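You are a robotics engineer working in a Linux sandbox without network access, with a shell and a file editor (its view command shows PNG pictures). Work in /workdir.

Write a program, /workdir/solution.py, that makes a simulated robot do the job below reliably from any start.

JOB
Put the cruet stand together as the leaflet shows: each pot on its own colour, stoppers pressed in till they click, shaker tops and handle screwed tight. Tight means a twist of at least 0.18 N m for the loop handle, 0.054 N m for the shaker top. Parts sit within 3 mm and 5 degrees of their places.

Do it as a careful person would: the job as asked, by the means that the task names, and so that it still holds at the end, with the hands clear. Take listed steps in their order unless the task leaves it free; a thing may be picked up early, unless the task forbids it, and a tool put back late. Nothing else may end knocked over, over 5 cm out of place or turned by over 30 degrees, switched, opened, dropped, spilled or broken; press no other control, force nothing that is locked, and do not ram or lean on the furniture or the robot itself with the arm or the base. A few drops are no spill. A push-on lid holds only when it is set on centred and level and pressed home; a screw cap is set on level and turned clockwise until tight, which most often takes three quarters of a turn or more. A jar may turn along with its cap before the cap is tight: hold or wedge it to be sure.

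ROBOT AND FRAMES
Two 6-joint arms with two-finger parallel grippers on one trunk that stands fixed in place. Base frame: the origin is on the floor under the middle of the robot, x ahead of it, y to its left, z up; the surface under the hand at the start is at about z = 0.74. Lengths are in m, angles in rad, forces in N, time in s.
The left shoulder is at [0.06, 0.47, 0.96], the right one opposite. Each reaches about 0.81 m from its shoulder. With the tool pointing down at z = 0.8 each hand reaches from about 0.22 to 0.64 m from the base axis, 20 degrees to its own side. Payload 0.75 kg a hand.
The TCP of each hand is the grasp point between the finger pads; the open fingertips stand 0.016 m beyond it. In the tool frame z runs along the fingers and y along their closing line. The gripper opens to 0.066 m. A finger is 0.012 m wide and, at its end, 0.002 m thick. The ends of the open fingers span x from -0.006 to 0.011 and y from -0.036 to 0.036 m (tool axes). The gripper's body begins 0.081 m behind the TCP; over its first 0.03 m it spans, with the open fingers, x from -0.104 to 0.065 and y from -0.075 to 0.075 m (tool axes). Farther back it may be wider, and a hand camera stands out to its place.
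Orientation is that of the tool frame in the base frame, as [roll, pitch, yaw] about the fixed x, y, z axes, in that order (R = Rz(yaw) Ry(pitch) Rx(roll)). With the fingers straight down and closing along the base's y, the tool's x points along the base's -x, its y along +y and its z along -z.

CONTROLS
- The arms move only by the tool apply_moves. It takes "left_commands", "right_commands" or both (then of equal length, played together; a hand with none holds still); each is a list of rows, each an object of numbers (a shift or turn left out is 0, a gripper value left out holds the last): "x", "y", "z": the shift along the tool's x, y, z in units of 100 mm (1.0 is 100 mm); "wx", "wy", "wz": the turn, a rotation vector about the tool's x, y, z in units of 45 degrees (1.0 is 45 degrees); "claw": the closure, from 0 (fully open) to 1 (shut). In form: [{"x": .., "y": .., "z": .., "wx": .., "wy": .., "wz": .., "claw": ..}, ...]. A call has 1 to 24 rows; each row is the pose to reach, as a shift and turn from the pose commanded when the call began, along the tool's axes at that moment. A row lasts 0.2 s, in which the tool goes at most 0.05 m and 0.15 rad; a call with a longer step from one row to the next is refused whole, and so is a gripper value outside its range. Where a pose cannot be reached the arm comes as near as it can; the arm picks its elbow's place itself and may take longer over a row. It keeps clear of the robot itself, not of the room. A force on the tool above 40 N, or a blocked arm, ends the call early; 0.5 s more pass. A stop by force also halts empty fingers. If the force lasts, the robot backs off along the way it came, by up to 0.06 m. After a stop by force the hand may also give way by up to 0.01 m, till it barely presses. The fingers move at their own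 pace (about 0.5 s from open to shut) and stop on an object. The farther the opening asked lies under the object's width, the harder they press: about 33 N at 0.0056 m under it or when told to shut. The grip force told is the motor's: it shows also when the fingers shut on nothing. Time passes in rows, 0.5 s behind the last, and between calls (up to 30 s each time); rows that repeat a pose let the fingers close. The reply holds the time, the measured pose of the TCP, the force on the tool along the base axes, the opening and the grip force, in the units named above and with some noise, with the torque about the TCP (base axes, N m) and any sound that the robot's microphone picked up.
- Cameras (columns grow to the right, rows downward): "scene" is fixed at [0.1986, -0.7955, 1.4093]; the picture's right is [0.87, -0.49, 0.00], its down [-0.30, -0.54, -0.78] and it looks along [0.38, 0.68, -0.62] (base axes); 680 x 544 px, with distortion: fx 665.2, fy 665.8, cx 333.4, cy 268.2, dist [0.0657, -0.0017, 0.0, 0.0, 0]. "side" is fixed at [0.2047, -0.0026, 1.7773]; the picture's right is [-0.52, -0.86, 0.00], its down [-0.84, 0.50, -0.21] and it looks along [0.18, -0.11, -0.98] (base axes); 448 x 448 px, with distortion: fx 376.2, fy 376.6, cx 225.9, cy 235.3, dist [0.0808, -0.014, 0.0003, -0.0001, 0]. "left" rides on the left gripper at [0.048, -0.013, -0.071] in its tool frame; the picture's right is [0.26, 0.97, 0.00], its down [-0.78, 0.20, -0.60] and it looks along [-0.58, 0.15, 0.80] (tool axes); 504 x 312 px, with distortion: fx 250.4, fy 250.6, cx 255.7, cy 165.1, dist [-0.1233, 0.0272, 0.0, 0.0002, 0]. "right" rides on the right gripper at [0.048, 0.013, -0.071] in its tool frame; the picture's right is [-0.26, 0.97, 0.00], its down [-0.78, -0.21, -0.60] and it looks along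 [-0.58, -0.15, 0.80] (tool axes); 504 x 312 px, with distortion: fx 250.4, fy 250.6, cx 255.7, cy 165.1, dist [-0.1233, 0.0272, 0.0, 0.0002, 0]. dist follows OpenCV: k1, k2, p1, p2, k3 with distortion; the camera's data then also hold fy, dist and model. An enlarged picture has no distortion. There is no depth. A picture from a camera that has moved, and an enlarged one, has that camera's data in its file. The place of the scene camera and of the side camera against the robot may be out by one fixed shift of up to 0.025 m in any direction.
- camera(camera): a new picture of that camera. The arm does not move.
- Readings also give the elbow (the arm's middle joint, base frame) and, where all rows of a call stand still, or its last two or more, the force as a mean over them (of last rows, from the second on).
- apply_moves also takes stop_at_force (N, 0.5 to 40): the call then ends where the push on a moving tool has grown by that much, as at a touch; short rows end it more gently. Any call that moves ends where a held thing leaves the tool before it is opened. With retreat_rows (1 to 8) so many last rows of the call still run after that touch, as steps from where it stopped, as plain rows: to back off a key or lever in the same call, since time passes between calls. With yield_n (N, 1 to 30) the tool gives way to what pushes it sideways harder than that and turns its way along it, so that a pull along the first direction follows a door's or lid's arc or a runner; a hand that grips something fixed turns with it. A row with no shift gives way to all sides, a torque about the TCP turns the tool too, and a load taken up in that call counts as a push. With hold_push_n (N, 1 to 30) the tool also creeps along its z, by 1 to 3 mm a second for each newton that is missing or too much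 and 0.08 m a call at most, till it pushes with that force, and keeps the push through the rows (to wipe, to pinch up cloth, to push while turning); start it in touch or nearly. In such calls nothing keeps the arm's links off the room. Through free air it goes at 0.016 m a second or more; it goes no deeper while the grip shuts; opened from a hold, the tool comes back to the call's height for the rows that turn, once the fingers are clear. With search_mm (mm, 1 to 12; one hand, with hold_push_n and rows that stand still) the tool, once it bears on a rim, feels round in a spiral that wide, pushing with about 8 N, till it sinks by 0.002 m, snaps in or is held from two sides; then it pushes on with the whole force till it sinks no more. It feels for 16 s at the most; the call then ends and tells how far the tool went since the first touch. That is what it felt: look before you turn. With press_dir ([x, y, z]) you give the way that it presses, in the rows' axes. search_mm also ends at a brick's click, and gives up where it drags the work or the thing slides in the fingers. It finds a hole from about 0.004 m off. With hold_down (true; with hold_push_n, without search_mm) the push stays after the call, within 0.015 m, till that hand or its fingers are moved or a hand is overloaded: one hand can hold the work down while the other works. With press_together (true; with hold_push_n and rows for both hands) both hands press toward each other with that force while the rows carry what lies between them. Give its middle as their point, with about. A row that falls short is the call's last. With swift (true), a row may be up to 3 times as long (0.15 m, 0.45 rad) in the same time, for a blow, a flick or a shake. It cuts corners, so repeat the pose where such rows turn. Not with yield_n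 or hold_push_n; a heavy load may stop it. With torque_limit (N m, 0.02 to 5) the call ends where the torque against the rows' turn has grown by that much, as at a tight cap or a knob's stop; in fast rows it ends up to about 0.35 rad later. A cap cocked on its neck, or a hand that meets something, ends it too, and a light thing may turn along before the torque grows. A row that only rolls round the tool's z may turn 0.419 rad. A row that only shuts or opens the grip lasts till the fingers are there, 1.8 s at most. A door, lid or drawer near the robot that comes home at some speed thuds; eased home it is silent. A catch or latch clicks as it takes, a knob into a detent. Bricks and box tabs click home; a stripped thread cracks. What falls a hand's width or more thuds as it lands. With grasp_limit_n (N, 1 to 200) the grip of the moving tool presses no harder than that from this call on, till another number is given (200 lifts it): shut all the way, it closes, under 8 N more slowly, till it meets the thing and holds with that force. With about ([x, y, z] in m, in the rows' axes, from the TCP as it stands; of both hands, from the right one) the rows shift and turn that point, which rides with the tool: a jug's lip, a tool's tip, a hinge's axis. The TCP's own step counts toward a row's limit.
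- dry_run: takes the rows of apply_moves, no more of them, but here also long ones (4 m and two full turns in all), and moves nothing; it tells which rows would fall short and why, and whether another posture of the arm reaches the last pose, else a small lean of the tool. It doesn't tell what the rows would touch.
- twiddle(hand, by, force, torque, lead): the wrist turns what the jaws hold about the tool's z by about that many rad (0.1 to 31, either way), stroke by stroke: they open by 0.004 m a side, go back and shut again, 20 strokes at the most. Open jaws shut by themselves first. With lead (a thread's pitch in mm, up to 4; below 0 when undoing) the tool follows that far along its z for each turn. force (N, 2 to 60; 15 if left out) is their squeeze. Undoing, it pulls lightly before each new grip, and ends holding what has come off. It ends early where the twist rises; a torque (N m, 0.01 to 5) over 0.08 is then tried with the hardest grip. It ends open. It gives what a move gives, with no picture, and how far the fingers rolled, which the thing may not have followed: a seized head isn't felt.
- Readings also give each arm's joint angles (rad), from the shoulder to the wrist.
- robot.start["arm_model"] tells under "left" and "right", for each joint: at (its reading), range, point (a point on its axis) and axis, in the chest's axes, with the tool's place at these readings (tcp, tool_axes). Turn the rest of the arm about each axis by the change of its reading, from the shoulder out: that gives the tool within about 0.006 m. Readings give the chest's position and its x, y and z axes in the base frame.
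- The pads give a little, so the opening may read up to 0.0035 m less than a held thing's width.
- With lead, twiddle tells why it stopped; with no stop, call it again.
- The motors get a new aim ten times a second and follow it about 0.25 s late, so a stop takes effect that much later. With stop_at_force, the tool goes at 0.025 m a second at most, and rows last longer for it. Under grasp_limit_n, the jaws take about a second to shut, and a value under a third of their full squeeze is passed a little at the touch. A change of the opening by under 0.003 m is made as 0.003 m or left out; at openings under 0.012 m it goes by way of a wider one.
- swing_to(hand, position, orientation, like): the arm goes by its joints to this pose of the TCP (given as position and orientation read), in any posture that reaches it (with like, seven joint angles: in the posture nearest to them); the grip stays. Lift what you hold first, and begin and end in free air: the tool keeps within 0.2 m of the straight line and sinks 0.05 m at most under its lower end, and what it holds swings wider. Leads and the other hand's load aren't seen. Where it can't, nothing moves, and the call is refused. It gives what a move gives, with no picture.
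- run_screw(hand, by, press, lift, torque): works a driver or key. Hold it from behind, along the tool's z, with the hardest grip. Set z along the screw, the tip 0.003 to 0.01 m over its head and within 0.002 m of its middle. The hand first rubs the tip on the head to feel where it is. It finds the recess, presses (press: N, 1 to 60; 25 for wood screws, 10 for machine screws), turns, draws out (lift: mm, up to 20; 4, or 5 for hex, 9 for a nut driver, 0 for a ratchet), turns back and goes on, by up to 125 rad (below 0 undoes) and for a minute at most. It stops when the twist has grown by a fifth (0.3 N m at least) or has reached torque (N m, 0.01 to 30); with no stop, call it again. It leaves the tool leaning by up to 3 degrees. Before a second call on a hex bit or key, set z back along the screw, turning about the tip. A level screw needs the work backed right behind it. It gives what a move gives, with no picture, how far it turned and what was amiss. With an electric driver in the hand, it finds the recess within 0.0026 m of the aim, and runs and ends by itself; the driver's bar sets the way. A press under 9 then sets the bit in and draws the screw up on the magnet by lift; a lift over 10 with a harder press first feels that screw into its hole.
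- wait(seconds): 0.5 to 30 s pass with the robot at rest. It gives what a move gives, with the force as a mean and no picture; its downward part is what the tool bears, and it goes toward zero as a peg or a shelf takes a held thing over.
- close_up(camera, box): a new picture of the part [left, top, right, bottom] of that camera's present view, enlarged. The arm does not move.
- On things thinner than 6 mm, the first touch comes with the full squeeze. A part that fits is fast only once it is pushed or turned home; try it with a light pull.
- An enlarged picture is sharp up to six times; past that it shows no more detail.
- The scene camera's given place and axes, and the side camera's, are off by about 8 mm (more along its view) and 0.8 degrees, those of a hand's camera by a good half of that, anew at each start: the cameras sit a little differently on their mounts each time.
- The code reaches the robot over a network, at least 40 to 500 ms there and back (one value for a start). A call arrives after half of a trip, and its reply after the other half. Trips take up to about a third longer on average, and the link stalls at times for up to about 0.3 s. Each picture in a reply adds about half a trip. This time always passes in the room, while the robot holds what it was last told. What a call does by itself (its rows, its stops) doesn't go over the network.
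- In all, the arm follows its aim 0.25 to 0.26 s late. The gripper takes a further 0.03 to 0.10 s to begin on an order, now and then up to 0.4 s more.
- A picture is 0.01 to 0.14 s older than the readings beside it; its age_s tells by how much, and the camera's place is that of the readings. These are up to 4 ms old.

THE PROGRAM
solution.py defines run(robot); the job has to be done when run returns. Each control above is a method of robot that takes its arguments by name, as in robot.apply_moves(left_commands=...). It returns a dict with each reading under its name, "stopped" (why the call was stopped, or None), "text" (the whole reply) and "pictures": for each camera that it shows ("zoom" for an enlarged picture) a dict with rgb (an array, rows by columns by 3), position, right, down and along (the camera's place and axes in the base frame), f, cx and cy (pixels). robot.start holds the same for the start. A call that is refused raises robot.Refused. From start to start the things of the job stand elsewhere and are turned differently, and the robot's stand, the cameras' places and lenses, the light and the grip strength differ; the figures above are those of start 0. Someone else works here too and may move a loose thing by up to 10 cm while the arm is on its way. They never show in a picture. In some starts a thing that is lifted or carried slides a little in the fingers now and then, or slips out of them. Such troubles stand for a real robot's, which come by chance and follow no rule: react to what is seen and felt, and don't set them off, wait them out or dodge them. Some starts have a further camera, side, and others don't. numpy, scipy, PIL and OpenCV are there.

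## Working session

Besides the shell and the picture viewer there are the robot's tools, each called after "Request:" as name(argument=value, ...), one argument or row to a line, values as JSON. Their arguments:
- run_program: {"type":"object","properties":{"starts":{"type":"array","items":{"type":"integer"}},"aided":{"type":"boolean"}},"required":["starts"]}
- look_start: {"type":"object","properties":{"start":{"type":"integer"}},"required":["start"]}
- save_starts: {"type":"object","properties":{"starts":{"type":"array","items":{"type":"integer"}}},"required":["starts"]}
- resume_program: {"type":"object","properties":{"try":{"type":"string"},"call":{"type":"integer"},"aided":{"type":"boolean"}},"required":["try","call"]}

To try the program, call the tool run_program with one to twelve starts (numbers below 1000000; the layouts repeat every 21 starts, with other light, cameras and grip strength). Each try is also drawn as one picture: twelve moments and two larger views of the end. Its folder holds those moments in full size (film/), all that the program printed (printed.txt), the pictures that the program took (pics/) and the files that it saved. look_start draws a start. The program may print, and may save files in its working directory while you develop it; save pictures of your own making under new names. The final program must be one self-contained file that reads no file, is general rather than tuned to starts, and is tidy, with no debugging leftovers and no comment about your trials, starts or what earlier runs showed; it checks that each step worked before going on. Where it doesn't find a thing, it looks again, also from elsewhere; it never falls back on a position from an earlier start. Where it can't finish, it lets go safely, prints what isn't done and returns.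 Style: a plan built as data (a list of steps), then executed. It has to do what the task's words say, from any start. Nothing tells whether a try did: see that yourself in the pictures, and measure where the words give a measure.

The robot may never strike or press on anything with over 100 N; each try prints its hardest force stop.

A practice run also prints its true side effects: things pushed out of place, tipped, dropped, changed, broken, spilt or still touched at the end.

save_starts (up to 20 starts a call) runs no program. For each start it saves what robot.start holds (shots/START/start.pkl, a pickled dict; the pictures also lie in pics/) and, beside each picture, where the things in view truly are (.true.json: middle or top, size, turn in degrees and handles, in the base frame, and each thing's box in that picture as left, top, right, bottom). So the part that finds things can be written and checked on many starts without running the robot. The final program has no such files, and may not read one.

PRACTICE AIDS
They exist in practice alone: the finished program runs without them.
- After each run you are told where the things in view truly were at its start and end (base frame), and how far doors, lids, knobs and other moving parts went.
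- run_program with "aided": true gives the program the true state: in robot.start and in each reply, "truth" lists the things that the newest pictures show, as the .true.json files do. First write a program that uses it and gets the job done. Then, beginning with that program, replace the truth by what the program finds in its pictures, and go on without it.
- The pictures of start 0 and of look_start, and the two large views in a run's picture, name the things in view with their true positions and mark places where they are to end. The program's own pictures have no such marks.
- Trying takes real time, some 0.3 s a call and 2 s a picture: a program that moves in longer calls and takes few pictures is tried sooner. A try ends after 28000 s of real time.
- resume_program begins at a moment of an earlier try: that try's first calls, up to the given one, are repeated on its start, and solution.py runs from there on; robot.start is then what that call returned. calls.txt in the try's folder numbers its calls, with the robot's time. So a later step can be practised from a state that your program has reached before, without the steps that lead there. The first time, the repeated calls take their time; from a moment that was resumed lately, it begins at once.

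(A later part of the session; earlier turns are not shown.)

```bash
cd /workdir; cat src/c_shape.py src/d_view.py
```

```text
from b_arm import *


# -------------------------------------------------------------------- shapes

class Shape:
    """Turned pieces, each a profile of (radius, height) in mm that runs from the foot outward and up.

    A piece is (profile, frame, creases): creases lists the corners that show as a line."""

    def __init__(self, *pieces, lines=(), step=1.6):
        rows, cones = [], []
        for profile, frame, creases in pieces:
            profile = np.array(profile, float)
            run = np.diff(profile, axis=0)
            normal = unit(run[:, ::-1] * (1, -1))
            closed = np.allclose(profile[0], profile[-1])
            for i, ((r, z), (dr, dz)) in enumerate(zip(profile, run)):
                cones.append(np.r_[frame[:3, 3], frame[:3, 2], np.array([r, z, dr, dz]) * MM])
                convex = run[i - 1, 0] * dz - run[i - 1, 1] * dr > 0
                if r > 0 and (i or closed) and (convex or i in creases):
                    a = np.linspace(0, 2 * np.pi, int(2 * np.pi * r / step) + 6, endpoint=False)
                    rows.append(self.edge(frame, a, (r, z), None, normal[i - 1], normal[i], 0, i in creases))
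                if normal[i, 0] > 0.05:
                    count = int(round(np.hypot(dr, dz) / step))
                    for t in (np.arange(count) + 0.5) / max(count, 1):
                        rows.append(self.edge(frame, np.arange(48) * np.pi / 24, profile[i] + t * run[i],
                                              unit(run[i]), normal[i], normal[i], np.pi / 48, False))
        for a, b in np.array(lines, float).reshape(-1, 2, 3):
            points = np.linspace(a, b, int(np.linalg.norm(b - a) / step) + 2)[1:-1] * MM
            rows.append(np.hstack([points, np.tile(np.r_[unit(b - a), EZ, EZ, 1], (len(points), 1))]))
        rows = np.vstack(rows)
        self.points, self.tangents, self.faces = rows[:, :3], rows[:, 3:6], rows[:, 6:12].reshape(-1, 2, 3)
        self.crease = rows[:, 12] > 0
        self.levels = (self.faces * self.points[:, None]).sum(2)
        self.cones = np.array(cones)
        self.middle = (self.points.min(0) + self.points.max(0)) / 2
        self.radius = np.linalg.norm(self.points - self.middle, axis=1).max()

    @staticmethod
    def edge(frame, a, at, along, before, after, half, crease):
        def swept(v, angle):
            return np.stack([v[0] * np.cos(angle), v[0] * np.sin(angle), v[1] + 0 * angle], 1) @ frame[:3, :3].T
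        tangent = swept((1, 0), a + np.pi / 2) if along is None else swept(along, a)
        return np.hstack([swept(at, a) * MM + frame[:3, 3], tangent, swept(before, a - half),
                          swept(after, a + half), np.full((len(a), 1), crease)])

    def outline(self, eye):
        """Points and tangents of the edges that show from eye, in the shape's own frame."""
        front = self.faces @ eye > self.levels
        pick = np.flatnonzero((front[:, 0] != front[:, 1]) | (self.crease & front.any(1)))
        pick = pick[::len(pick) // 600 + 1]
        points = self.points[pick]
        pick = pick[~self.hides(eye, points + 0.15 * MM * unit(self.faces[pick].sum(1)))]
        return self.points[pick], self.tangents[pick]

    def hides(self, eye, points):
        length = np.linalg.norm(points - eye, axis=1)[:, None]
        ray = (points - eye) / length
        start, axis = eye - self.cones[:, :3], self.cones[:, 3:6]
        r0, z0, dr, dz = self.cones[:, 6:].T
        height, climb = (start * axis).sum(1), ray @ axis.T
        u0, u1 = r0 * dz + dr * (height - z0), dr * climb
        rr, rd, dd = (start ** 2).sum(1) - height ** 2, ray @ start.T - height * climb, 1 - climb ** 2
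        a, b, c = dz ** 2 * dd - u1 ** 2, dz ** 2 * rd - u0 * u1, dz ** 2 * rr - u0 ** 2
        flat = np.abs(dz) < 1e-9
        square = np.where(flat, 0, b * b - a * c)
        hit = np.zeros(len(points), bool)
        for sign in (1, -1):
            t = (sign * np.sqrt(np.abs(square)) - b) / np.where(np.abs(a) < 1e-20, 1e-20, a)
            r, z = np.sqrt(np.abs(rr + 2 * t * rd + t * t * dd)) - r0, height + t * climb - z0
            share = (r * dr + z * dz) / (dr * dr + dz * dz)
            hit |= ((square >= 0) & (t > 0) & (t < length - 0.5 * MM) & (np.abs(share - 0.5) <= 0.5)
                    & (np.abs(r * dz - z * dr) < 1e-8)).any(1)
        return hit


def piece(profile, creases=(), at=(0, 0, 0), turn=(0, 0, 0)):
    return profile, pose(np.array(at) * MM, turn), creases


def around(index, radius=56.0):
    return radius * np.cos(index * np.pi / 3), radius * np.sin(index * np.pi / 3), 0


WELLS = ('brown', 'green', 'white', 'yellow', 'black', 'red')
WELL_RADIUS = (22.2, 22.2, 19.2, 19.2, 19.2, 22.2)
DIM = dict(
    base=dict(R=86, h=11.2, c=1.5, rp=4, H=73.6, dr=0, w=1.3, zf=13.3, hr=2),
    gallery=dict(dr=0.1, w=2.6, h=7, ci=1, co=.5, rh=10.2, hh=4.7, hc=1, ch=1),
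    collar=dict(r=10, c=.6, h=4.55, hc=2),
    cruet=dict(r=21, c=1.1, z1=66.5, z2=92.5, rn=10.35, cn=1.1, h=6.75, hc=1.5),
    shaker=dict(r=18, c=1.1, z1=50.9, z2=52.5, rs=16.5, rn=14, cn=.5, h=11, hc=1, H=60.6),
    crock=dict(r=18, c=1.4, cn=.7, h=14.6, hc=1.2),
    liner=dict(r=14, c=1.1, z1=41.5, rf=17.8, cn=.7, h=10.9, hc=1.5),
    lid=dict(rs=10, z1=6.3, r=18, z2=8.5, z3=10.8, rk0=5.4, z4=13.8, rk=6.9, z5=22.7, rt=3.2),
    top=dict(r=17.9, z1=10.5, r2=15.3, z2=16.7, r3=10),
    stopper=dict(rp=6.3, c=1.5, z1=12, z2=15, rf=10.5, rw=8, zw=17, rh=10, z3=20, z4=31, rt=6.5),
    handle=dict(rf=12, z1=4, r1=8, r2=6, z2=95, rt=4.5, R=21.5, zc=117),
    rest=dict(L=100, W=26, h=10, x0=-78, x1=-26, x2=25, x3=76, rs=10.5, ri=6.7, hs=20, rp=3.7, hp=32),
)


def build(k, d):
    g = type('g', (), d)
    if k == 'base':
        return Shape(piece([(0, 0), (g.R, 0), (g.R, g.h - g.c), (g.R - g.c, g.h), (0, g.h)]),
                     piece([(g.rp, g.h), (g.rp, g.H - 1), (g.rp - 1, g.H), (0, g.H)]),
                     *[piece([(r + g.dr + g.w, g.zf + g.hr), (r + g.dr, g.zf), (0, g.zf)], (1,), around(i)) for i, r in enumerate(WELL_RADIUS)], step=2.5)
    if k == 'gallery':
        return Shape(piece([(0, 0), (g.rh, 0), (g.rh, 20 - g.ch), (g.rh - g.ch, 20), (g.hh + g.hc, 20), (g.hh, 20 - g.hc), (g.hh, 2)], (5,)),
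                     *[piece([(r, 0), (r + g.w, 0), (r + g.w, g.h - g.co), (r + g.w - g.co, g.h), (r + g.ci, g.h), (r, g.h - g.ci), (r, 0)], (), around(i)) for i, r in enumerate(np.array(WELL_RADIUS) + g.dr)], step=2.5)
    if k == 'collar':
        return Shape(piece([(0, 0), (g.r - g.c, 0), (g.r, g.c), (g.r, 30 - g.c), (g.r - g.c, 30), (g.h + g.hc, 30), (g.h, 30 - g.hc), (g.h, 2)], (3, 6)), step=1.2)
    if k == 'cruet':
        return Shape(piece([(0, 0), (g.r - g.c, 0), (g.r, g.c), (g.r, g.z1), (g.rn, g.z2), (g.rn, 108 - g.cn), (g.rn - g.cn, 108), (g.h + g.hc, 108), (g.h, 108 - g.hc), (g.h, 80)], (8,)))
    if k == 'shaker':
        return Shape(piece([(0, 0), (g.r - g.c, 0), (g.r, g.c), (g.r, g.z1), (g.rs, g.z2), (g.rn, g.z2), (g.rn, g.H - g.cn), (g.rn - g.cn, g.H), (g.h + g.hc, g.H), (g.h, g.H - g.hc), (g.h, 30)], (9,)))
    if k == 'crock':
        return Shape(piece([(0, 0), (g.r - g.c, 0), (g.r, g.c), (g.r, 52 - g.cn), (g.r - g.cn, 52), (g.h + g.hc, 52), (g.h, 52 - g.hc), (g.h, 4)], (6,)))
    if k == 'liner':
        return Shape(piece([(0, 0), (g.r - g.c, 0), (g.r, g.c), (g.r, g.z1), (g.rf, g.z1), (g.rf, 51 - g.cn), (g.rf - g.cn, 51), (g.h + g.hc, 51), (g.h, 51 - g.hc), (g.h, 4)], (8,)))
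    if k == 'lid':
        return Shape(piece([(0, 0), (g.rs, 0), (g.rs, g.z1), (g.r, g.z1), (g.r, g.z2), (g.rk0, g.z3), (g.rk, g.z4), (g.rk, g.z5), (g.rt, 27), (0, 27)]), step=1.2)
    if k == 'top':
        return Shape(piece([(0, 0), (g.r, 0), (g.r, g.z1), (g.r2, g.z2), (g.r3, 20), (0, 20)], (4,)), step=1.2)
    if k == 'stopper':
        return Shape(piece([(0, 0), (g.rp - g.c, 0), (g.rp, g.c), (g.rp, g.z1), (g.rf, g.z1), (g.rf, g.z2), (g.rw, g.z2), (g.rw, g.zw), (g.rh, g.z3), (g.rh, g.z4), (g.rt, 35), (0, 35)]), step=1)
    if k == 'handle':
        a = np.arange(13) * np.pi / 6
        return Shape(piece([(0, 0), (g.rf, 0), (g.rf, g.z1), (g.r1, g.z1), (g.r2, g.z2), (0, g.z2)]),
                     piece(np.stack([g.R + g.rt * np.cos(a), g.rt * np.sin(a)], 1).round(9), (), (0, 0, g.zc), EY * np.pi / 2))
    if k == 'rest':
        c = [(g.L, g.W, g.h), (-g.L, g.W, g.h), (-g.L, -g.W, g.h), (g.L, -g.W, g.h)]
        return Shape(*[piece([(g.rs, g.h), (g.rs, g.hs), (g.ri, g.hs), (g.ri, g.h)], (1, 2), (x, 0, 0)) for x in (g.x1, g.x2, g.x3)],
                     piece([(g.rp, g.h), (g.rp, g.hp), (0, g.hp)], (), (g.x0, 0, 0)), lines=[(c[i - 1], c[i]) for i in range(4)], step=2.5)


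import json, os
if os.path.exists('/workdir/dev/DIM.json'):
    for k, v in json.load(open('/workdir/dev/DIM.json')).items():
        DIM[k].update({a: b for a, b in v.items() if a in DIM[k]})
SHAPES = {k: build(k, d) for k, d in DIM.items()}
from c_shape import *

FINGER_HULL = np.array([(x, y, z) for z, xs, ys in (
    (12, (-5.5, 5.5), (0, 2)), (-12, (-13, 13), (1.5, 12)), (-38, (-22, 30), (3, 20)),
    (-50, (-27, 28), (4, 22)), (-75, (-20, 20), (6, 30))) for x in xs for y in ys]) * MM


# -------------------------------------------------------------------- vision

class View:
    """A hand camera's picture, with the joint readings and finger gap it was taken at."""

    def __init__(self, picture, arm):
        self.arm, self.gap = arm, arm.gap
        self.rgb = picture['rgb']
        self.size = np.array(self.rgb.shape[1::-1])
        self.focal = np.array([picture['f'], picture.get('fy', picture['f'])])
        self.centre = np.array([picture['cx'], picture['cy']])
        self.bend = np.array(picture.get('dist', (0, 0))[:2])
        self.reading = refine(SHOULDER[arm.side], arm.reading, camera_frame(picture) @ np.linalg.inv(arm.told_mount))
        self.refresh()

    def refresh(self):
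        self.tool = self.arm.place(self.reading + self.arm.offset)
        self.frame = self.tool @ self.arm.mount
        self.eye = self.frame[:3, 3]
        self.blind = np.zeros(self.size[::-1], np.uint8)
        for sign in (1, -1):
            corners = carry(self.tool, (FINGER_HULL + (0, self.gap / 2, 0)) * (1, sign, 1))
            corners = np.linspace(corners[:16], corners[4:], 5).reshape(-1, 3)
            ahead = (corners - self.eye) @ self.frame[:3, 2] > 0.015
            hull = cv2.convexHull(self.project(corners[ahead]).astype(np.int32))
            cv2.fillConvexPoly(self.blind, hull, 1)
            cv2.polylines(self.blind, [hull], True, 1, int(self.focal[0] * 0.03))
        return self

    def project(self, points):
        q = (points - self.eye) @ self.frame[:3, :3]
        flat = q[..., :2] / np.maximum(q[..., 2:], 1e-3)
        r2 = np.minimum((flat ** 2).sum(-1, keepdims=True), 2)
        return flat * (1 + self.bend[0] * r2 + self.bend[1] * r2 ** 2) * self.focal + self.centre

    def pixel(self, point):
        """The length that a pixel spans at this point."""
        return max((point - self.eye) @ self.frame[:3, 2], 0.02) / self.focal[0]

    def clear(self, uv, border=3):
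        """Which pixels lie in the picture and off the fingers."""
        cell = np.clip(uv, 0, self.size - 1).astype(int)
        inside = ((uv >= border) & (uv < self.size - 1 - border)).all(-1)
        return inside & (self.blind[cell[..., 1], cell[..., 0]] == 0)

    def sample(self, uv):
        uv = uv.astype(np.float32)
        return cv2.remap(self.rgb, uv[..., 0], uv[..., 1], cv2.INTER_LINEAR,
                         borderMode=cv2.BORDER_REPLICATE).astype(np.float32)

    def unhidden(self, points, others):
        free = np.ones(len(points), bool)
        for shape, T in others:
            rays, middle = unit(points - self.eye), carry(T, shape.middle[None])[0] - self.eye
            near = np.flatnonzero(free & (middle @ middle - (rays @ middle) ** 2 < shape.radius ** 2))
            if len(near):
                back = np.linalg.inv(T)
                free[near] = ~shape.hides(carry(back, self.eye[None])[0], carry(back, points[near]))
        return free

    def outline(self, shape, T, others=()):
        points, tangents = shape.outline(carry(np.linalg.inv(T), self.eye[None])[0])
        free = self.unhidden(carry(T, points), others)
        return points[free], tangents[free]

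    def trace(self, T, points, tangents):
        """Pixels and edge normals of an outline."""
        uv = self.project(carry(T, points))
        return uv, unit(self.project(carry(T, points + 0.1 * MM * tangents)) - uv)[:, ::-1] * (1, -1)

    def motion(self, T, points):
        """How the points' pixels move with the six freedoms of T."""
        moved = carry(T @ nudge(np.eye(6) * 1e-5), points)
        return np.moveaxis(self.project(moved) - self.project(carry(T, points)), 0, -1) / 1e-5


def edge_field(image):
    """Each pixel's edge direction as a doubled angle, of length near 1 on a clear edge."""
    smooth = cv2.GaussianBlur(image.astype(np.float32), (0, 0), 0.8)
    gx, gy = cv2.Sobel(smooth, -1, 1, 0, scale=1 / 8), cv2.Sobel(smooth, -1, 0, 1, scale=1 / 8)
    xx, yy, xy = (cv2.transform(a * b, np.ones((1, 3))) for a, b in ((gx, gx), (gy, gy), (gx, gy)))
    return np.dstack([xx - yy, 2 * xy]) / (xx + yy + 60)[..., None]


def slide(view, shape, poses, spread, reach, others=()):
    """Shift each pose's outline over the picture by up to reach; returns (score, pose), best first."""
    middle = carry(poses[0], shape.middle[None])
    pixel = view.pixel(middle[0])
    scale = min(1, pixel / max(0.6 * MM, shape.radius / 60))
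    size, shift = int(shape.radius / pixel * scale * 1.35) + 4, int(reach / pixel * scale) + 1
    origin = view.project(middle)[0]
    line = np.arange(-size - shift, size + shift + 1) / scale
    grid = np.dstack(np.meshgrid(line, line)) + origin
    soft = cv2.GaussianBlur(view.rgb, (0, 0), 0.45 / scale)
    patch = cv2.remap(soft, grid.astype(np.float32), None, cv2.INTER_LINEAR, borderMode=cv2.BORDER_REPLICATE)
    clear = view.clear(grid).astype(np.float32)
    field = cv2.GaussianBlur(edge_field(patch) * clear[..., None], (0, 0), 0.8)
    found = []
    for T in poses:
        points, tangents = view.outline(shape, T, others)
        if len(points) < 12:
            continue
        uv, normal = view.trace(T, points, tangents)
        col, row = np.clip(np.round((uv - origin) * scale).astype(int) + size, 0, 2 * size).T
        stencil = np.zeros((2 * size + 1, 2 * size + 1, 3), np.float32)
        angle = 2 * heading(normal)
        np.add.at(stencil, (row, col), np.stack([np.cos(angle), np.sin(angle), 1 + 0 * angle], 1))
        shown = cv2.matchTemplate(clear, stencil[..., 2].copy(), cv2.TM_CCORR)
        score = cv2.matchTemplate(field, stencil[..., :2].copy(), cv2.TM_CCORR) / (0.7 * shown + 0.3 * len(uv))
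        _, best, _, where = cv2.minMaxLoc(score)
        want, anchor = view.project(carry(T, shape.middle[None]))[0] + (np.array(where) - shift) / scale, T
        for _ in range(3):
            J = view.motion(anchor, shape.middle[None])[0] * spread
            miss = want - view.project(carry(anchor, shape.middle[None]))[0]
            anchor = anchor @ nudge(spread * (J.T @ np.linalg.solve(J @ J.T + 1e-3 * np.eye(2), miss)))
        found.append((best, anchor))
    return sorted(found, key=lambda entry: -entry[0])


def nearest_edges(view, uv, normal, reach, blur):
    """Distance along each normal to the most likely edge, and how clear that edge is (0 to 1)."""
    pace = blur / 2
    t = np.arange(-int(reach / pace) - 6, int(reach / pace) + 7) * pace
    tangent = normal[:, ::-1] * (1, -1)
    across = uv[:, None] + normal[:, None] * t[:, None]
    left, middle, right = (view.sample(across + tangent[:, None] * k * blur) for k in (-1.5, 0, 1.5))
    slope = ndimage.gaussian_filter1d((left + middle + right) / 3, 1.6, axis=1, order=1) * 2
    askew = np.linalg.norm(ndimage.gaussian_filter1d(right - left, 1.6, axis=1), axis=2) / 3
    grey = slope.mean(2, keepdims=True)
    strength = np.linalg.norm(2 * (slope - grey) + 0.6 * grey, axis=2)
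    inner = strength[:, 1:-1]
    peak = (inner > strength[:, :-2]) & (inner >= strength[:, 2:]) & (np.abs(t[1:-1]) <= reach)
    clarity = inner ** 2 / (inner ** 2 + 2 * askew[:, 1:-1] ** 2 + 12)
    merit = peak * clarity * inner ** 0.4 * np.exp(-(t[1:-1] / reach) ** 2)
    rows, best = np.arange(len(uv)), merit.argmax(1)
    a, b, c = (strength[rows, best + k] for k in range(3))
    offset = t[best + 1] + pace * np.clip(0.5 * (a - c) / np.minimum(a - 2 * b + c, -1e-6), -0.5, 0.5)
    return offset, (peak * clarity)[rows, best]


class Fit:
    """A shape's pose drawn onto the edges of a picture, held near a prior of the given spread."""

    def __init__(self, view, shape, T, spread, others=(), prior=None, reach=2.5 * MM):
        prior = T if prior is None else prior
        pixel = view.pixel(carry(T, shape.middle[None])[0])
        blur, finest = max(1, 0.22 * MM / pixel), max(2.2, 0.55 * MM / pixel)
        self.view, self.pose, self.support, self.share, self.weight = view, T, 0, 0, np.zeros((6, 6))
        for turn, span in enumerate(np.geomspace(max(reach / pixel, finest), finest, 6)):
            if turn % 3 == 0:
                points, tangents = view.outline(shape, T)
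                free = view.unhidden(carry(T, points), others)
            uv, normal = view.trace(T, points, tangents)
            use = free & view.clear(uv)
            if use.sum() < 12:
                return
            offset, clarity = nearest_edges(view, uv[use], normal[use], span, blur)
            J = np.einsum('nij,ni->nj', view.motion(T, points[use]), normal[use])
            noise = (span / 3) ** 2 * max(1, use.sum() / 40)
            change, drift = np.zeros(6), gap_between(prior, T)
            for _ in range(4):
                weight = clarity / (1 + ((offset - J @ change) / (0.45 * span)) ** 2) ** 2 / noise
                normal_matrix, pull = J.T * weight @ J, J.T * weight @ offset
                change = np.linalg.solve(normal_matrix + np.diag(spread ** -2.), pull - drift / spread ** 2)
            T = T @ nudge(change)
        self.pose, self.weight, self.pull = T, normal_matrix, pull - normal_matrix @ change
        self.share = use.mean()
        self.support = np.mean(clarity * np.exp(-((offset - J @ change) / (0.7 * finest)) ** 2))
        self.detail = points[use], uv[use], normal[use], offset - J @ change, weight * noise, J


# --------------------------------------------------------------- calibration

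class Spot:
    """Where a thing lies, for as long as it is not moved."""

    def __init__(self, T, spread):
        self.pose, self.prior, self.spread = T, T, np.array(spread, float)
        self.doubt = np.diag(self.spread ** 2)


class Rig:
    """Joint offsets, camera mounts and all spots, solved together from every fit so far."""

    SPREAD = np.r_[np.array([1.2, 0.3, 0.4, 3.5, 3, 3.5]) * DEG, np.array([7, 2, 1.2, 4, 4, 7]) * MM, [0.35 * DEG] * 3]

    def __init__(self, arms):
        self.arms, self.sights = arms, []
        self.doubt = np.diag(np.tile(self.SPREAD, 2) ** 2)

    def add(self, spot, fit):
        view = fit.view
        floor = np.repeat([0.15 * MM + 0.0006 * np.linalg.norm(fit.pose[:3, 3] - view.eye), 0.15 * DEG], 3)
        soften = np.linalg.inv(np.eye(6) + fit.weight * floor ** 2)
        weight = soften @ fit.weight
        shift = np.linalg.solve(fit.weight + np.diag(np.repeat([0.02, 0.3], 3) ** -2.), fit.pull)
        self.sights.append((spot, view.arm.side, view.reading, np.linalg.inv(view.frame) @ fit.pose, weight, shift))

    def solve(self, rounds=2):
        spots = list({id(sight[0]): sight[0] for sight in self.sights}.values())
        index = np.array([spots.index(sight[0]) for sight in self.sights])
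        sides, readings, seen, weights, shifts = (np.array([sight[k] for sight in self.sights]) for k in range(1, 6))
        poses, priors = np.array([s.pose for s in spots]), np.array([s.prior for s in spots])
        firmness = np.array([s.spread for s in spots]) ** -2.
        spread = np.tile(self.SPREAD, 2)
        for _ in range(rounds):
            J, miss = np.zeros((len(index), 6, 30)), np.zeros((len(index), 6))
            for k, arm in enumerate(self.arms):
                own = np.flatnonzero(sides == arm.side)
                if len(own):
                    tool, axes, points = forward(arm.shoulder, readings[own] + arm.offset)
                    camera, T = tool @ arm.mount, poses[index[own]]
                    lens = np.swapaxes(camera[:, :3, :3], 1, 2)
                    turn = np.concatenate([axes, 0 * lens, 0 * lens, lens], 1)
                    pivot = np.concatenate([points, np.repeat(camera[:, None, :3, 3], 9, 1)], 1)
                    move = np.cross(turn, T[:, None, :3, 3] - pivot)
                    move[:, 6:9], move[:, 9:12] = np.eye(3), lens
                    twist = np.concatenate([move @ T[:, :3, :3], turn @ T[:, :3, :3]], 2)
                    J[own, :, 15 * k:15 * k + 15] = -np.swapaxes(twist, 1, 2)
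                    miss[own] = gap_between(camera @ seen[own], T) - shifts[own]
            errors, drift = np.concatenate([arm.errors for arm in self.arms]), gap_between(priors, poses)
            trust = np.ones(len(index))
            for _ in range(5):
                W = weights * trust[:, None, None]
                WJ, Wm = W @ J, np.einsum('nij,nj->ni', W, miss)
                own, link, pull = firmness[:, :, None] * np.eye(6), np.zeros((len(spots), 6, 30)), firmness * drift
                for total, terms in ((own, W), (link, WJ), (pull, Wm)):
                    np.add.at(total, index, terms)
                own = np.linalg.inv(own)
                through = (own @ link).reshape(-1, 30)
                self.doubt = np.linalg.inv(J.reshape(-1, 30).T @ WJ.reshape(-1, 30) + np.diag(spread ** -2.)
                                           - link.reshape(-1, 30).T @ through)
                change = -self.doubt @ (J.reshape(-1, 30).T @ Wm.ravel() + errors / spread ** 2
                                        - through.T @ pull.ravel())
                moves = -np.einsum('nij,nj->ni', own, pull + link @ change)
                left = miss + J @ change + moves[index]
                self.misfit = np.einsum('ni,nij,nj->n', left, weights, left)
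                trust = 1 / (1 + self.misfit / 10)
            poses = poses @ nudge(moves)
            for arm, part in zip(self.arms, change.reshape(2, -1)):
                arm.errors += part
        for spot, T, doubt in zip(spots, poses, own):
            spot.pose, spot.doubt = T, doubt
```

```bash
cd /workdir; cat solution.py; for f in rec dv cal1 cal2 cal3 mont v1; do echo "--- $f"; cat dev/$f.py; done; ls tmp; ls runs/009_start21 runs/009_start21/pics | head -30; df -h /workdir; du -sh runs
```

```text
import sys; sys.path[:0]=['/workdir/src','/workdir/dev']
from b_arm import *; from rec import Rec
np.set_printoptions(precision=2,suppress=True,linewidth=200)
def margin(q): return np.minimum(np.minimum(q-JOINT_LOW,JOINT_HIGH-q).min(-1),np.minimum(q[...,2]-.55,q[...,4]-.3))
def run(robot):
    r=Rec(robot); A={h:Arm(r,h,np.zeros(6)) for h in ('left','right')}
    base=np.array([t for t in robot.start['truth'] if t['name']=='cruet base'][0]['centre'])-[0,0,.02]
    def at(h,d,az,z,tilt,roll):
        m=1 if h=='right' else -1; az=m*az*DEG
        return inverse(h,tool_pose([.06+d*np.cos(az),-m*.47+d*np.sin(az),z],az,tilt*DEG,m*roll*DEG))
    for h in A:
        A[h].line(raised(A[h].tool,max(0,1.02-A[h].tool[2,3])),.04); A[h].follow(at(h,.25,-15,1.08,0,0))
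    r.note('scene')
    for x in (0,340):
        for y in (0,272): r.close_up(camera='scene',box=[x,y,x+340,y+272])
    if 'side' in robot.start['pictures']: r.close_up(camera='side',box=[60,20,400,360])
    for h,a in A.items():
        m=1 if h=='right' else -1
        for v in ((.25,15,1.08,0,0),(.45,60,1.05,0,55),(.58,52,1.0,30,140),(.60,15,1.0,30,140),(.42,35,1.02,30,140)):
            q=at(h,*v); a.follow(q,rest=1); r.note('survey',side=h,q=a.reading,gap=a.gap,v=v); r.camera(camera=h)
            if margin(q)<0: print(h,v,q)
            for x in (0,252):
                for y in (0,156): r.close_up(camera=h,box=[x,y,x+252,y+156])
        rng=np.random.default_rng(0); n=4000; az0=heading(base-SHOULDER[h])
        T=tool_pose(np.zeros((n,3)),az0+rng.uniform(-1.2,1.2,n),rng.uniform(0,.9,n),rng.uniform(-3,3,n))
        eye=np.array([.048,m*.013,-.071]); sight=unit([-.38,-m*.097,.955]); d=rng.uniform(.26,.36,n)
        T[:,:3,3]=base-np.einsum('nij,nj->ni',T[:,:3,:3],eye+sight*d[:,None]); Q=inverse(h,T)
        ok=(margin(Q)>0)&(T[:,2,3]>.9)&(T[:,0,3]<base[0]-.03)&(np.abs(Q[:,3])<1.4); Q=Q[ok]; d=d[ok]
        pick=[int(Q[:,5].argmax())]
        while len(pick)<6: pick.append(int(np.linalg.norm((Q[:,None]-Q[pick])*[3,1,1,1.5,1.5,1],axis=2).min(1).argmax()))
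        print(h,ok.sum())
        for i in sorted(pick,key=lambda i:-m*Q[i,5]):
            up=lambda q:q-[0,.25,0,0,0,0]
            a.follow([up(a.q),up(Q[i]),Q[i]],rest=1); r.note('cal',side=h,q=a.reading,gap=a.gap); r.camera(camera=h)
            w=250*.135/d[i]; r.close_up(camera=h,box=[256-w*1.3,max(0,100-w*.85),256+w*1.3,100+w*.85])
        a.follow([up(a.q),at(h,.25,-15,1.08,0,0)])
--- rec
"""recording proxy + log reader"""
import pickle, time, numpy as np, cv2
def _pack(r):
    r=dict(r)
    if r.get('pictures'):
        r['pictures']={k:dict(p,rgb=cv2.imencode('.png',p['rgb'],[cv2.IMWRITE_PNG_COMPRESSION,1])[1].tobytes()) for k,p in r['pictures'].items()}
    return r
def unpack(r):
    r=dict(r)
    if r.get('pictures'):
        r['pictures']={k:dict(p,rgb=cv2.imdecode(np.frombuffer(p['rgb'],np.uint8),1)) for k,p in r['pictures'].items()}
    return r
class Rec:
    def __init__(s,robot):
        s._r=robot; s.start=robot.start; s.Refused=robot.Refused; s._f=open('rec.pkl','wb'); s.n=0; s.truth=robot.start.get('truth'); s.clock=0
        pickle.dump(('start',{},_pack(robot.start)),s._f)
    def note(s,tag,**k): pickle.dump(('note',dict(k,tag=tag),{}),s._f); s._f.flush()
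    def __getattr__(s,name):
        def f(**k):
            try: r=getattr(s._r,name)(**k)
            except s.Refused as e:
                pickle.dump((name,k,{'refused':str(e)}),s._f); s._f.flush(); raise
            s.n+=1; s.clock=r.get('clock',s.clock); s.truth=r.get('truth',s.truth)
            pickle.dump((name,k,_pack(r)),s._f); s._f.flush(); return r
        return f
def read(run):
    import glob
    f=open(glob.glob(f'/workdir/runs/{run}/rec.pkl')[0],'rb'); out=[]
    while True:
        try: out.append(pickle.load(f))
        except Exception: return out
--- dv
import sys; sys.path[:0]=['/workdir/src','/workdir/dev']
from d_view import *; import rec; from mont import mont
np.set_printoptions(precision=2,suppress=True,linewidth=220)
RUNS={s:f'009_start{s}' if s<32 else f'010_start{s}' for s in range(21,42)}
def dataset(s):
    L=rec.read(RUNS[s]); st=L[0][2]; arms={h:Arm(type('R',(),dict(start=st)),h) for h in SHOULDER}; rig=Rig(list(arms.values())); out={'survey':[],'cal':[]}
    for i,l in enumerate(L):
        if l[0]=='note' and l[1]['tag'] in out:
            n=l[1]; pics=[list(rec.unpack(m[2])['pictures'].values())[0] for m in L[i+1:i+(6 if n['tag']=='survey' else 3)]]
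            a=arms[n['side']]; a.reading=n['q']; a.gap=n['gap']; out[n['tag']].append([View(p,a) for p in pics])
    truth={}
    for l in L:
        for t in l[2].get('truth',[]): truth[(t['name'],round(t['centre'][0],2),round(t['centre'][1],2))]=t
    return rig,out,list(truth.values())
def draw(view,items,scale=1,others=(),blind=True):
    im=view.rgb[:,:,::-1].copy()
    if blind: im[cv2.morphologyEx(view.blind,cv2.MORPH_GRADIENT,np.ones((2,2)))>0]=(0,200,255)
    im=cv2.resize(im,None,fx=scale,fy=scale,interpolation=cv2.INTER_CUBIC)
    for shape,T in items:
        P,_=view.outline(shape,T,others)
        for u in (view.project(carry(T,P))+.5)*scale-.5:
            if abs(u).max()<1e4: cv2.circle(im,tuple(int(round(a*8)) for a in u),6,(255,0,255),-1,cv2.LINE_AA,3)
    return im
--- cal1
from dv import *; import time,pickle
KIND={'cruet base':'base','spacer collar':'collar','ring gallery':'gallery','mustard crock':'crock','mustard liner':'liner','mustard lid':'lid','loop handle':'handle','shaker top':'top'}
def kind(n): return KIND.get(n,n.split()[-1])
UP=np.array([.05,.05,.0003,.002,.002,.001])
def tpose(t): return pose([*t['centre'][:2],TABLE],[0,0,(t['yaw']+90)*DEG])
def calibrate(s,verbose=False):
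    rig,D,truth=dataset(s); t=[t for t in truth if t['name']=='cruet base'][0]; T0=tpose(t)
    spot=Spot(T0,[.05,.05,.0003,.002,.002,.2]); sh=SHAPES['base']; fits=[]; n={'left':0,'right':0}
    for full,v in D['cal']:
        v.refresh(); k=min(n[v.arm.side],3); n[v.arm.side]+=1
        spread=np.repeat([[.02,.06],[.012,.04],[.006,.02],[.004,.012]][k],3)
        ray=np.linalg.inv(spot.pose)[:3,:3]@unit(spot.pose[:3,3]-v.eye)
        c=slide(v,sh,[spot.pose@pose(turn=ray*a) for a in ((-.07,0,.07) if k<2 else (0,))],spread*[1,1,1,.01,.01,.01],.04)
        f=Fit(v,sh,c[0][1],spread,reach=5*MM); f=Fit(v,sh,f.pose,spread,prior=c[0][1])
        rig.add(spot,f); rig.solve(); fits.append((c[0][0],f))
    return rig,D,truth,spot,T0,fits
if __name__=='__main__':
  for s in map(int,sys.argv[1:]):
    t0=time.time(); rig,D,truth,spot,T0,fits=calibrate(s)
    e=gap_between(T0,spot.pose); print(s,'err',(spot.pose-T0)[:3,3]*1000,round(e[5]/DEG,1),'sup',np.array([f.support for c,f in fits]),'misfit',rig.misfit.round(0),round(time.time()-t0,1))
  print(np.sqrt(np.diag(rig.doubt))[:15]*np.r_[[1/DEG]*6,[1000]*6,[1/DEG]*3])
  mont([draw(f.view,[(SHAPES['base'],f.pose)],1.2) for c,f in fits[::2]],3,'tmp/m.png')
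--- cal2
from cal1 import *
def full(s,parts=True):
    rig,D,truth,spot,T0,fits=calibrate(s)
    things={'base':(SHAPES['base'],spot,T0)}
    for i,t in enumerate(truth):
        k=kind(t['name'])
        if t['tilt']==0 and k!='base' and parts: T=tpose(t); things[t['name']+str(i)]=(SHAPES[k],Spot(T,UP if k!='gallery' else np.r_[UP[:5],.1]),T)
    views=[v[1] for v in D['cal']]+[u for v in D['survey'] for u in v[1:]]
    for it in range(2):
        rig.sights=[]; fits=[]; shift=(spot.pose-T0)[:3,3] if it==0 else 0*EZ
        for v in views:
            v.refresh()
            for n,(sh,sp,_) in things.items():
                T=pose(shift*(n!='base'))@sp.pose; m=carry(T,sh.middle[None])
                if not v.clear(v.project(m),15)[0]: continue
                oth=[(a,b.pose) for k,(a,b,_) in things.items() if k!=n]; spread=np.array([.004,.004,.002,.008,.008,.01])
                T=slide(v,sh,[T],spread*[1,1,.1,.01,.01,.01],.008 if it==0 else .003,oth)
                if not T: continue
                f=Fit(v,sh,T[0][1],spread,oth,reach=2*MM)
                if f.share>.6 and f.support>.4: rig.add(sp,f); fits.append((n,f,oth))
        rig.solve(3)
    return rig,D,things,fits,truth
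if __name__=='__main__':
  for s in map(int,sys.argv[1:]):
    t0=time.time(); rig,D,things,fits,truth=full(s)
    E=np.array([(sp.pose-T)[:2,3]*1000 for n,(sh,sp,T) in things.items() if any(n==k for k,_,_ in fits)])
    print(s,'base',E[0],'mean',E.mean(0),'sd',E.std(0),'n',len(fits),'misfit',np.percentile(rig.misfit,[50,80,95]),'off',*[(a.errors[6:12]*1000).round(1) for a in rig.arms],round(time.time()-t0,1))
--- cal3
from cal2 import *
import a_math
def fk2(side,q,x):
    waist = pose(SHOULDER[side]+x[12:15],np.r_[x[15:17],0])@pose(turn=q[..., :1] * EZ)
    upper = waist @ spin(EY, q[..., 1] + ELBOW_CRANK)
    elbow = upper @ pose((UPPER_ARM+x[17]) * EZ, (q[..., 2:3] - ELBOW_CRANK) * EY)
    forearm = elbow @ pose((FOREARM+x[18]) * EZ, q[..., 3:4] * EZ)
    return forearm @ spin(EY, q[..., 4]) @ pose(HAND * EZ, q[..., 5:] * EZ)
for s in map(int,sys.argv[1:]):
    rig,D,things,fits,truth=full(s); T0={id(sp):T for sh,sp,T in things.values()}
    for side in SHOULDER:
        S=[x for x in rig.sights if x[1]==side]; Q=np.array([x[2] for x in S]); M=np.array([x[3] for x in S]); T=np.array([T0[id(x[0])] for x in S]); sh=np.array([x[5] for x in S])
        fl=np.array([.0003,.0003,0,0,0,.005])**2; W=np.array([np.linalg.inv(np.eye(6)+x[4]*fl)@x[4] for x in S]); w,V=np.linalg.eigh((W+np.swapaxes(W,1,2))/2); Lw=np.swapaxes(V*np.sqrt(np.maximum(w,0))[:,None],1,2)
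        for name,ex in (('plain',[1e-6]*7),('shift',[.02]*3+[1e-6]*4),('all',[.02]*3+[.02]*2+[.005]*2)):
            sig=np.r_[Rig.SPREAD,ex]; x=np.zeros(19); x[:12]=rig.errors[side]
            f=lambda x:np.einsum('nij,nj->ni',Lw,gap_between(fk2(side,Q+x[:6],x)@rig.told[side]@nudge(x[6:12])@M,T)-sh)
            for it in range(8):
                r=f(x); J=np.stack([(f(x+np.eye(19)[i]*1e-6)-r)/1e-6 for i in range(19)],-1); tr=1/(1+(r**2).sum(1)/(10 if it>1 else 1e4))
                A=np.einsum('n,nki,nkj->ij',tr,J,J)+np.diag(sig**-2.); x=x-np.linalg.solve(A,np.einsum('n,nki,nk->i',tr,J,r)+x/sig**2)
            if name!='plain' or 1: print(s,side[0],name,'med %.1f'%np.median((f(x)**2).sum(1)),(x[:6]/DEG).round(1),(x[6:9]*1e3).round(1),(x[9:12]/DEG).round(1),'sh',(x[12:15]*1e3).round(1),(x[15:17]/DEG).round(2),(x[17:]*1e3).round(1))
--- mont
import cv2,numpy as np,sys,glob
def mont(ims,cols,out,labels=None,scale=1):
    h=max(i.shape[0] for i in ims); w=max(i.shape[1] for i in ims)
    rows=-(-len(ims)//cols); M=np.zeros((rows*h,cols*w,3),np.uint8)
    for k,im in enumerate(ims):
        M[k//cols*h:k//cols*h+im.shape[0],k%cols*w:k%cols*w+im.shape[1]]=im
        if labels: cv2.putText(M,str(labels[k]),(k%cols*w+4,k//cols*h+18),0,.6,(0,255,255),2)
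    if scale!=1: M=cv2.resize(M,None,fx=scale,fy=scale,interpolation=cv2.INTER_AREA if scale<1 else cv2.INTER_CUBIC)
    cv2.imwrite(out,M)
if __name__=='__main__':
    cols=int(sys.argv[1]); fs=sys.argv[2:]
    mont([cv2.imread(f) for f in fs],cols,'/workdir/tmp/m.png',[f.split('/')[-1][:-4] for f in fs])
--- v1
from dv import *
rig,D,truth=dataset(int(sys.argv[1]))
mont([draw(v[0],[]) for v in D['survey']]+[draw(v[1],[]) for v in D['cal'][::2]],4,'tmp/m.png',scale=.9)
cams.pkl
fr.py
g1.py
g2.py
hc.pkl
items.pkl
lay.py
leaf.png
m.png
m2.png
or0.png
or1.png
ortho.py
ov.py
parts.png
sc0.png
sc1.png
sc2.png
sc3.png
t1.py
runs/009_start21:
calls.txt
film
film.png
pics
printed.txt
rec.pkl
solution.py

runs/009_start21/pics:
000_left.json
000_left.png
000_right.json
000_right.png
000_scene.json
000_scene.png
000_side.json
000_side.png
006_zoom.json
006_zoom.png
007_zoom.json
007_zoom.png
008_zoom.json
008_zoom.png
009_zoom.json
009_zoom.png
010_zoom.json
010_zoom.png
013_left.json
013_left.png
Filesystem      Size  Used Avail Use% Mounted on
/dev/vda        252G  3.4G   78G   5% /
1.6G	runs
```

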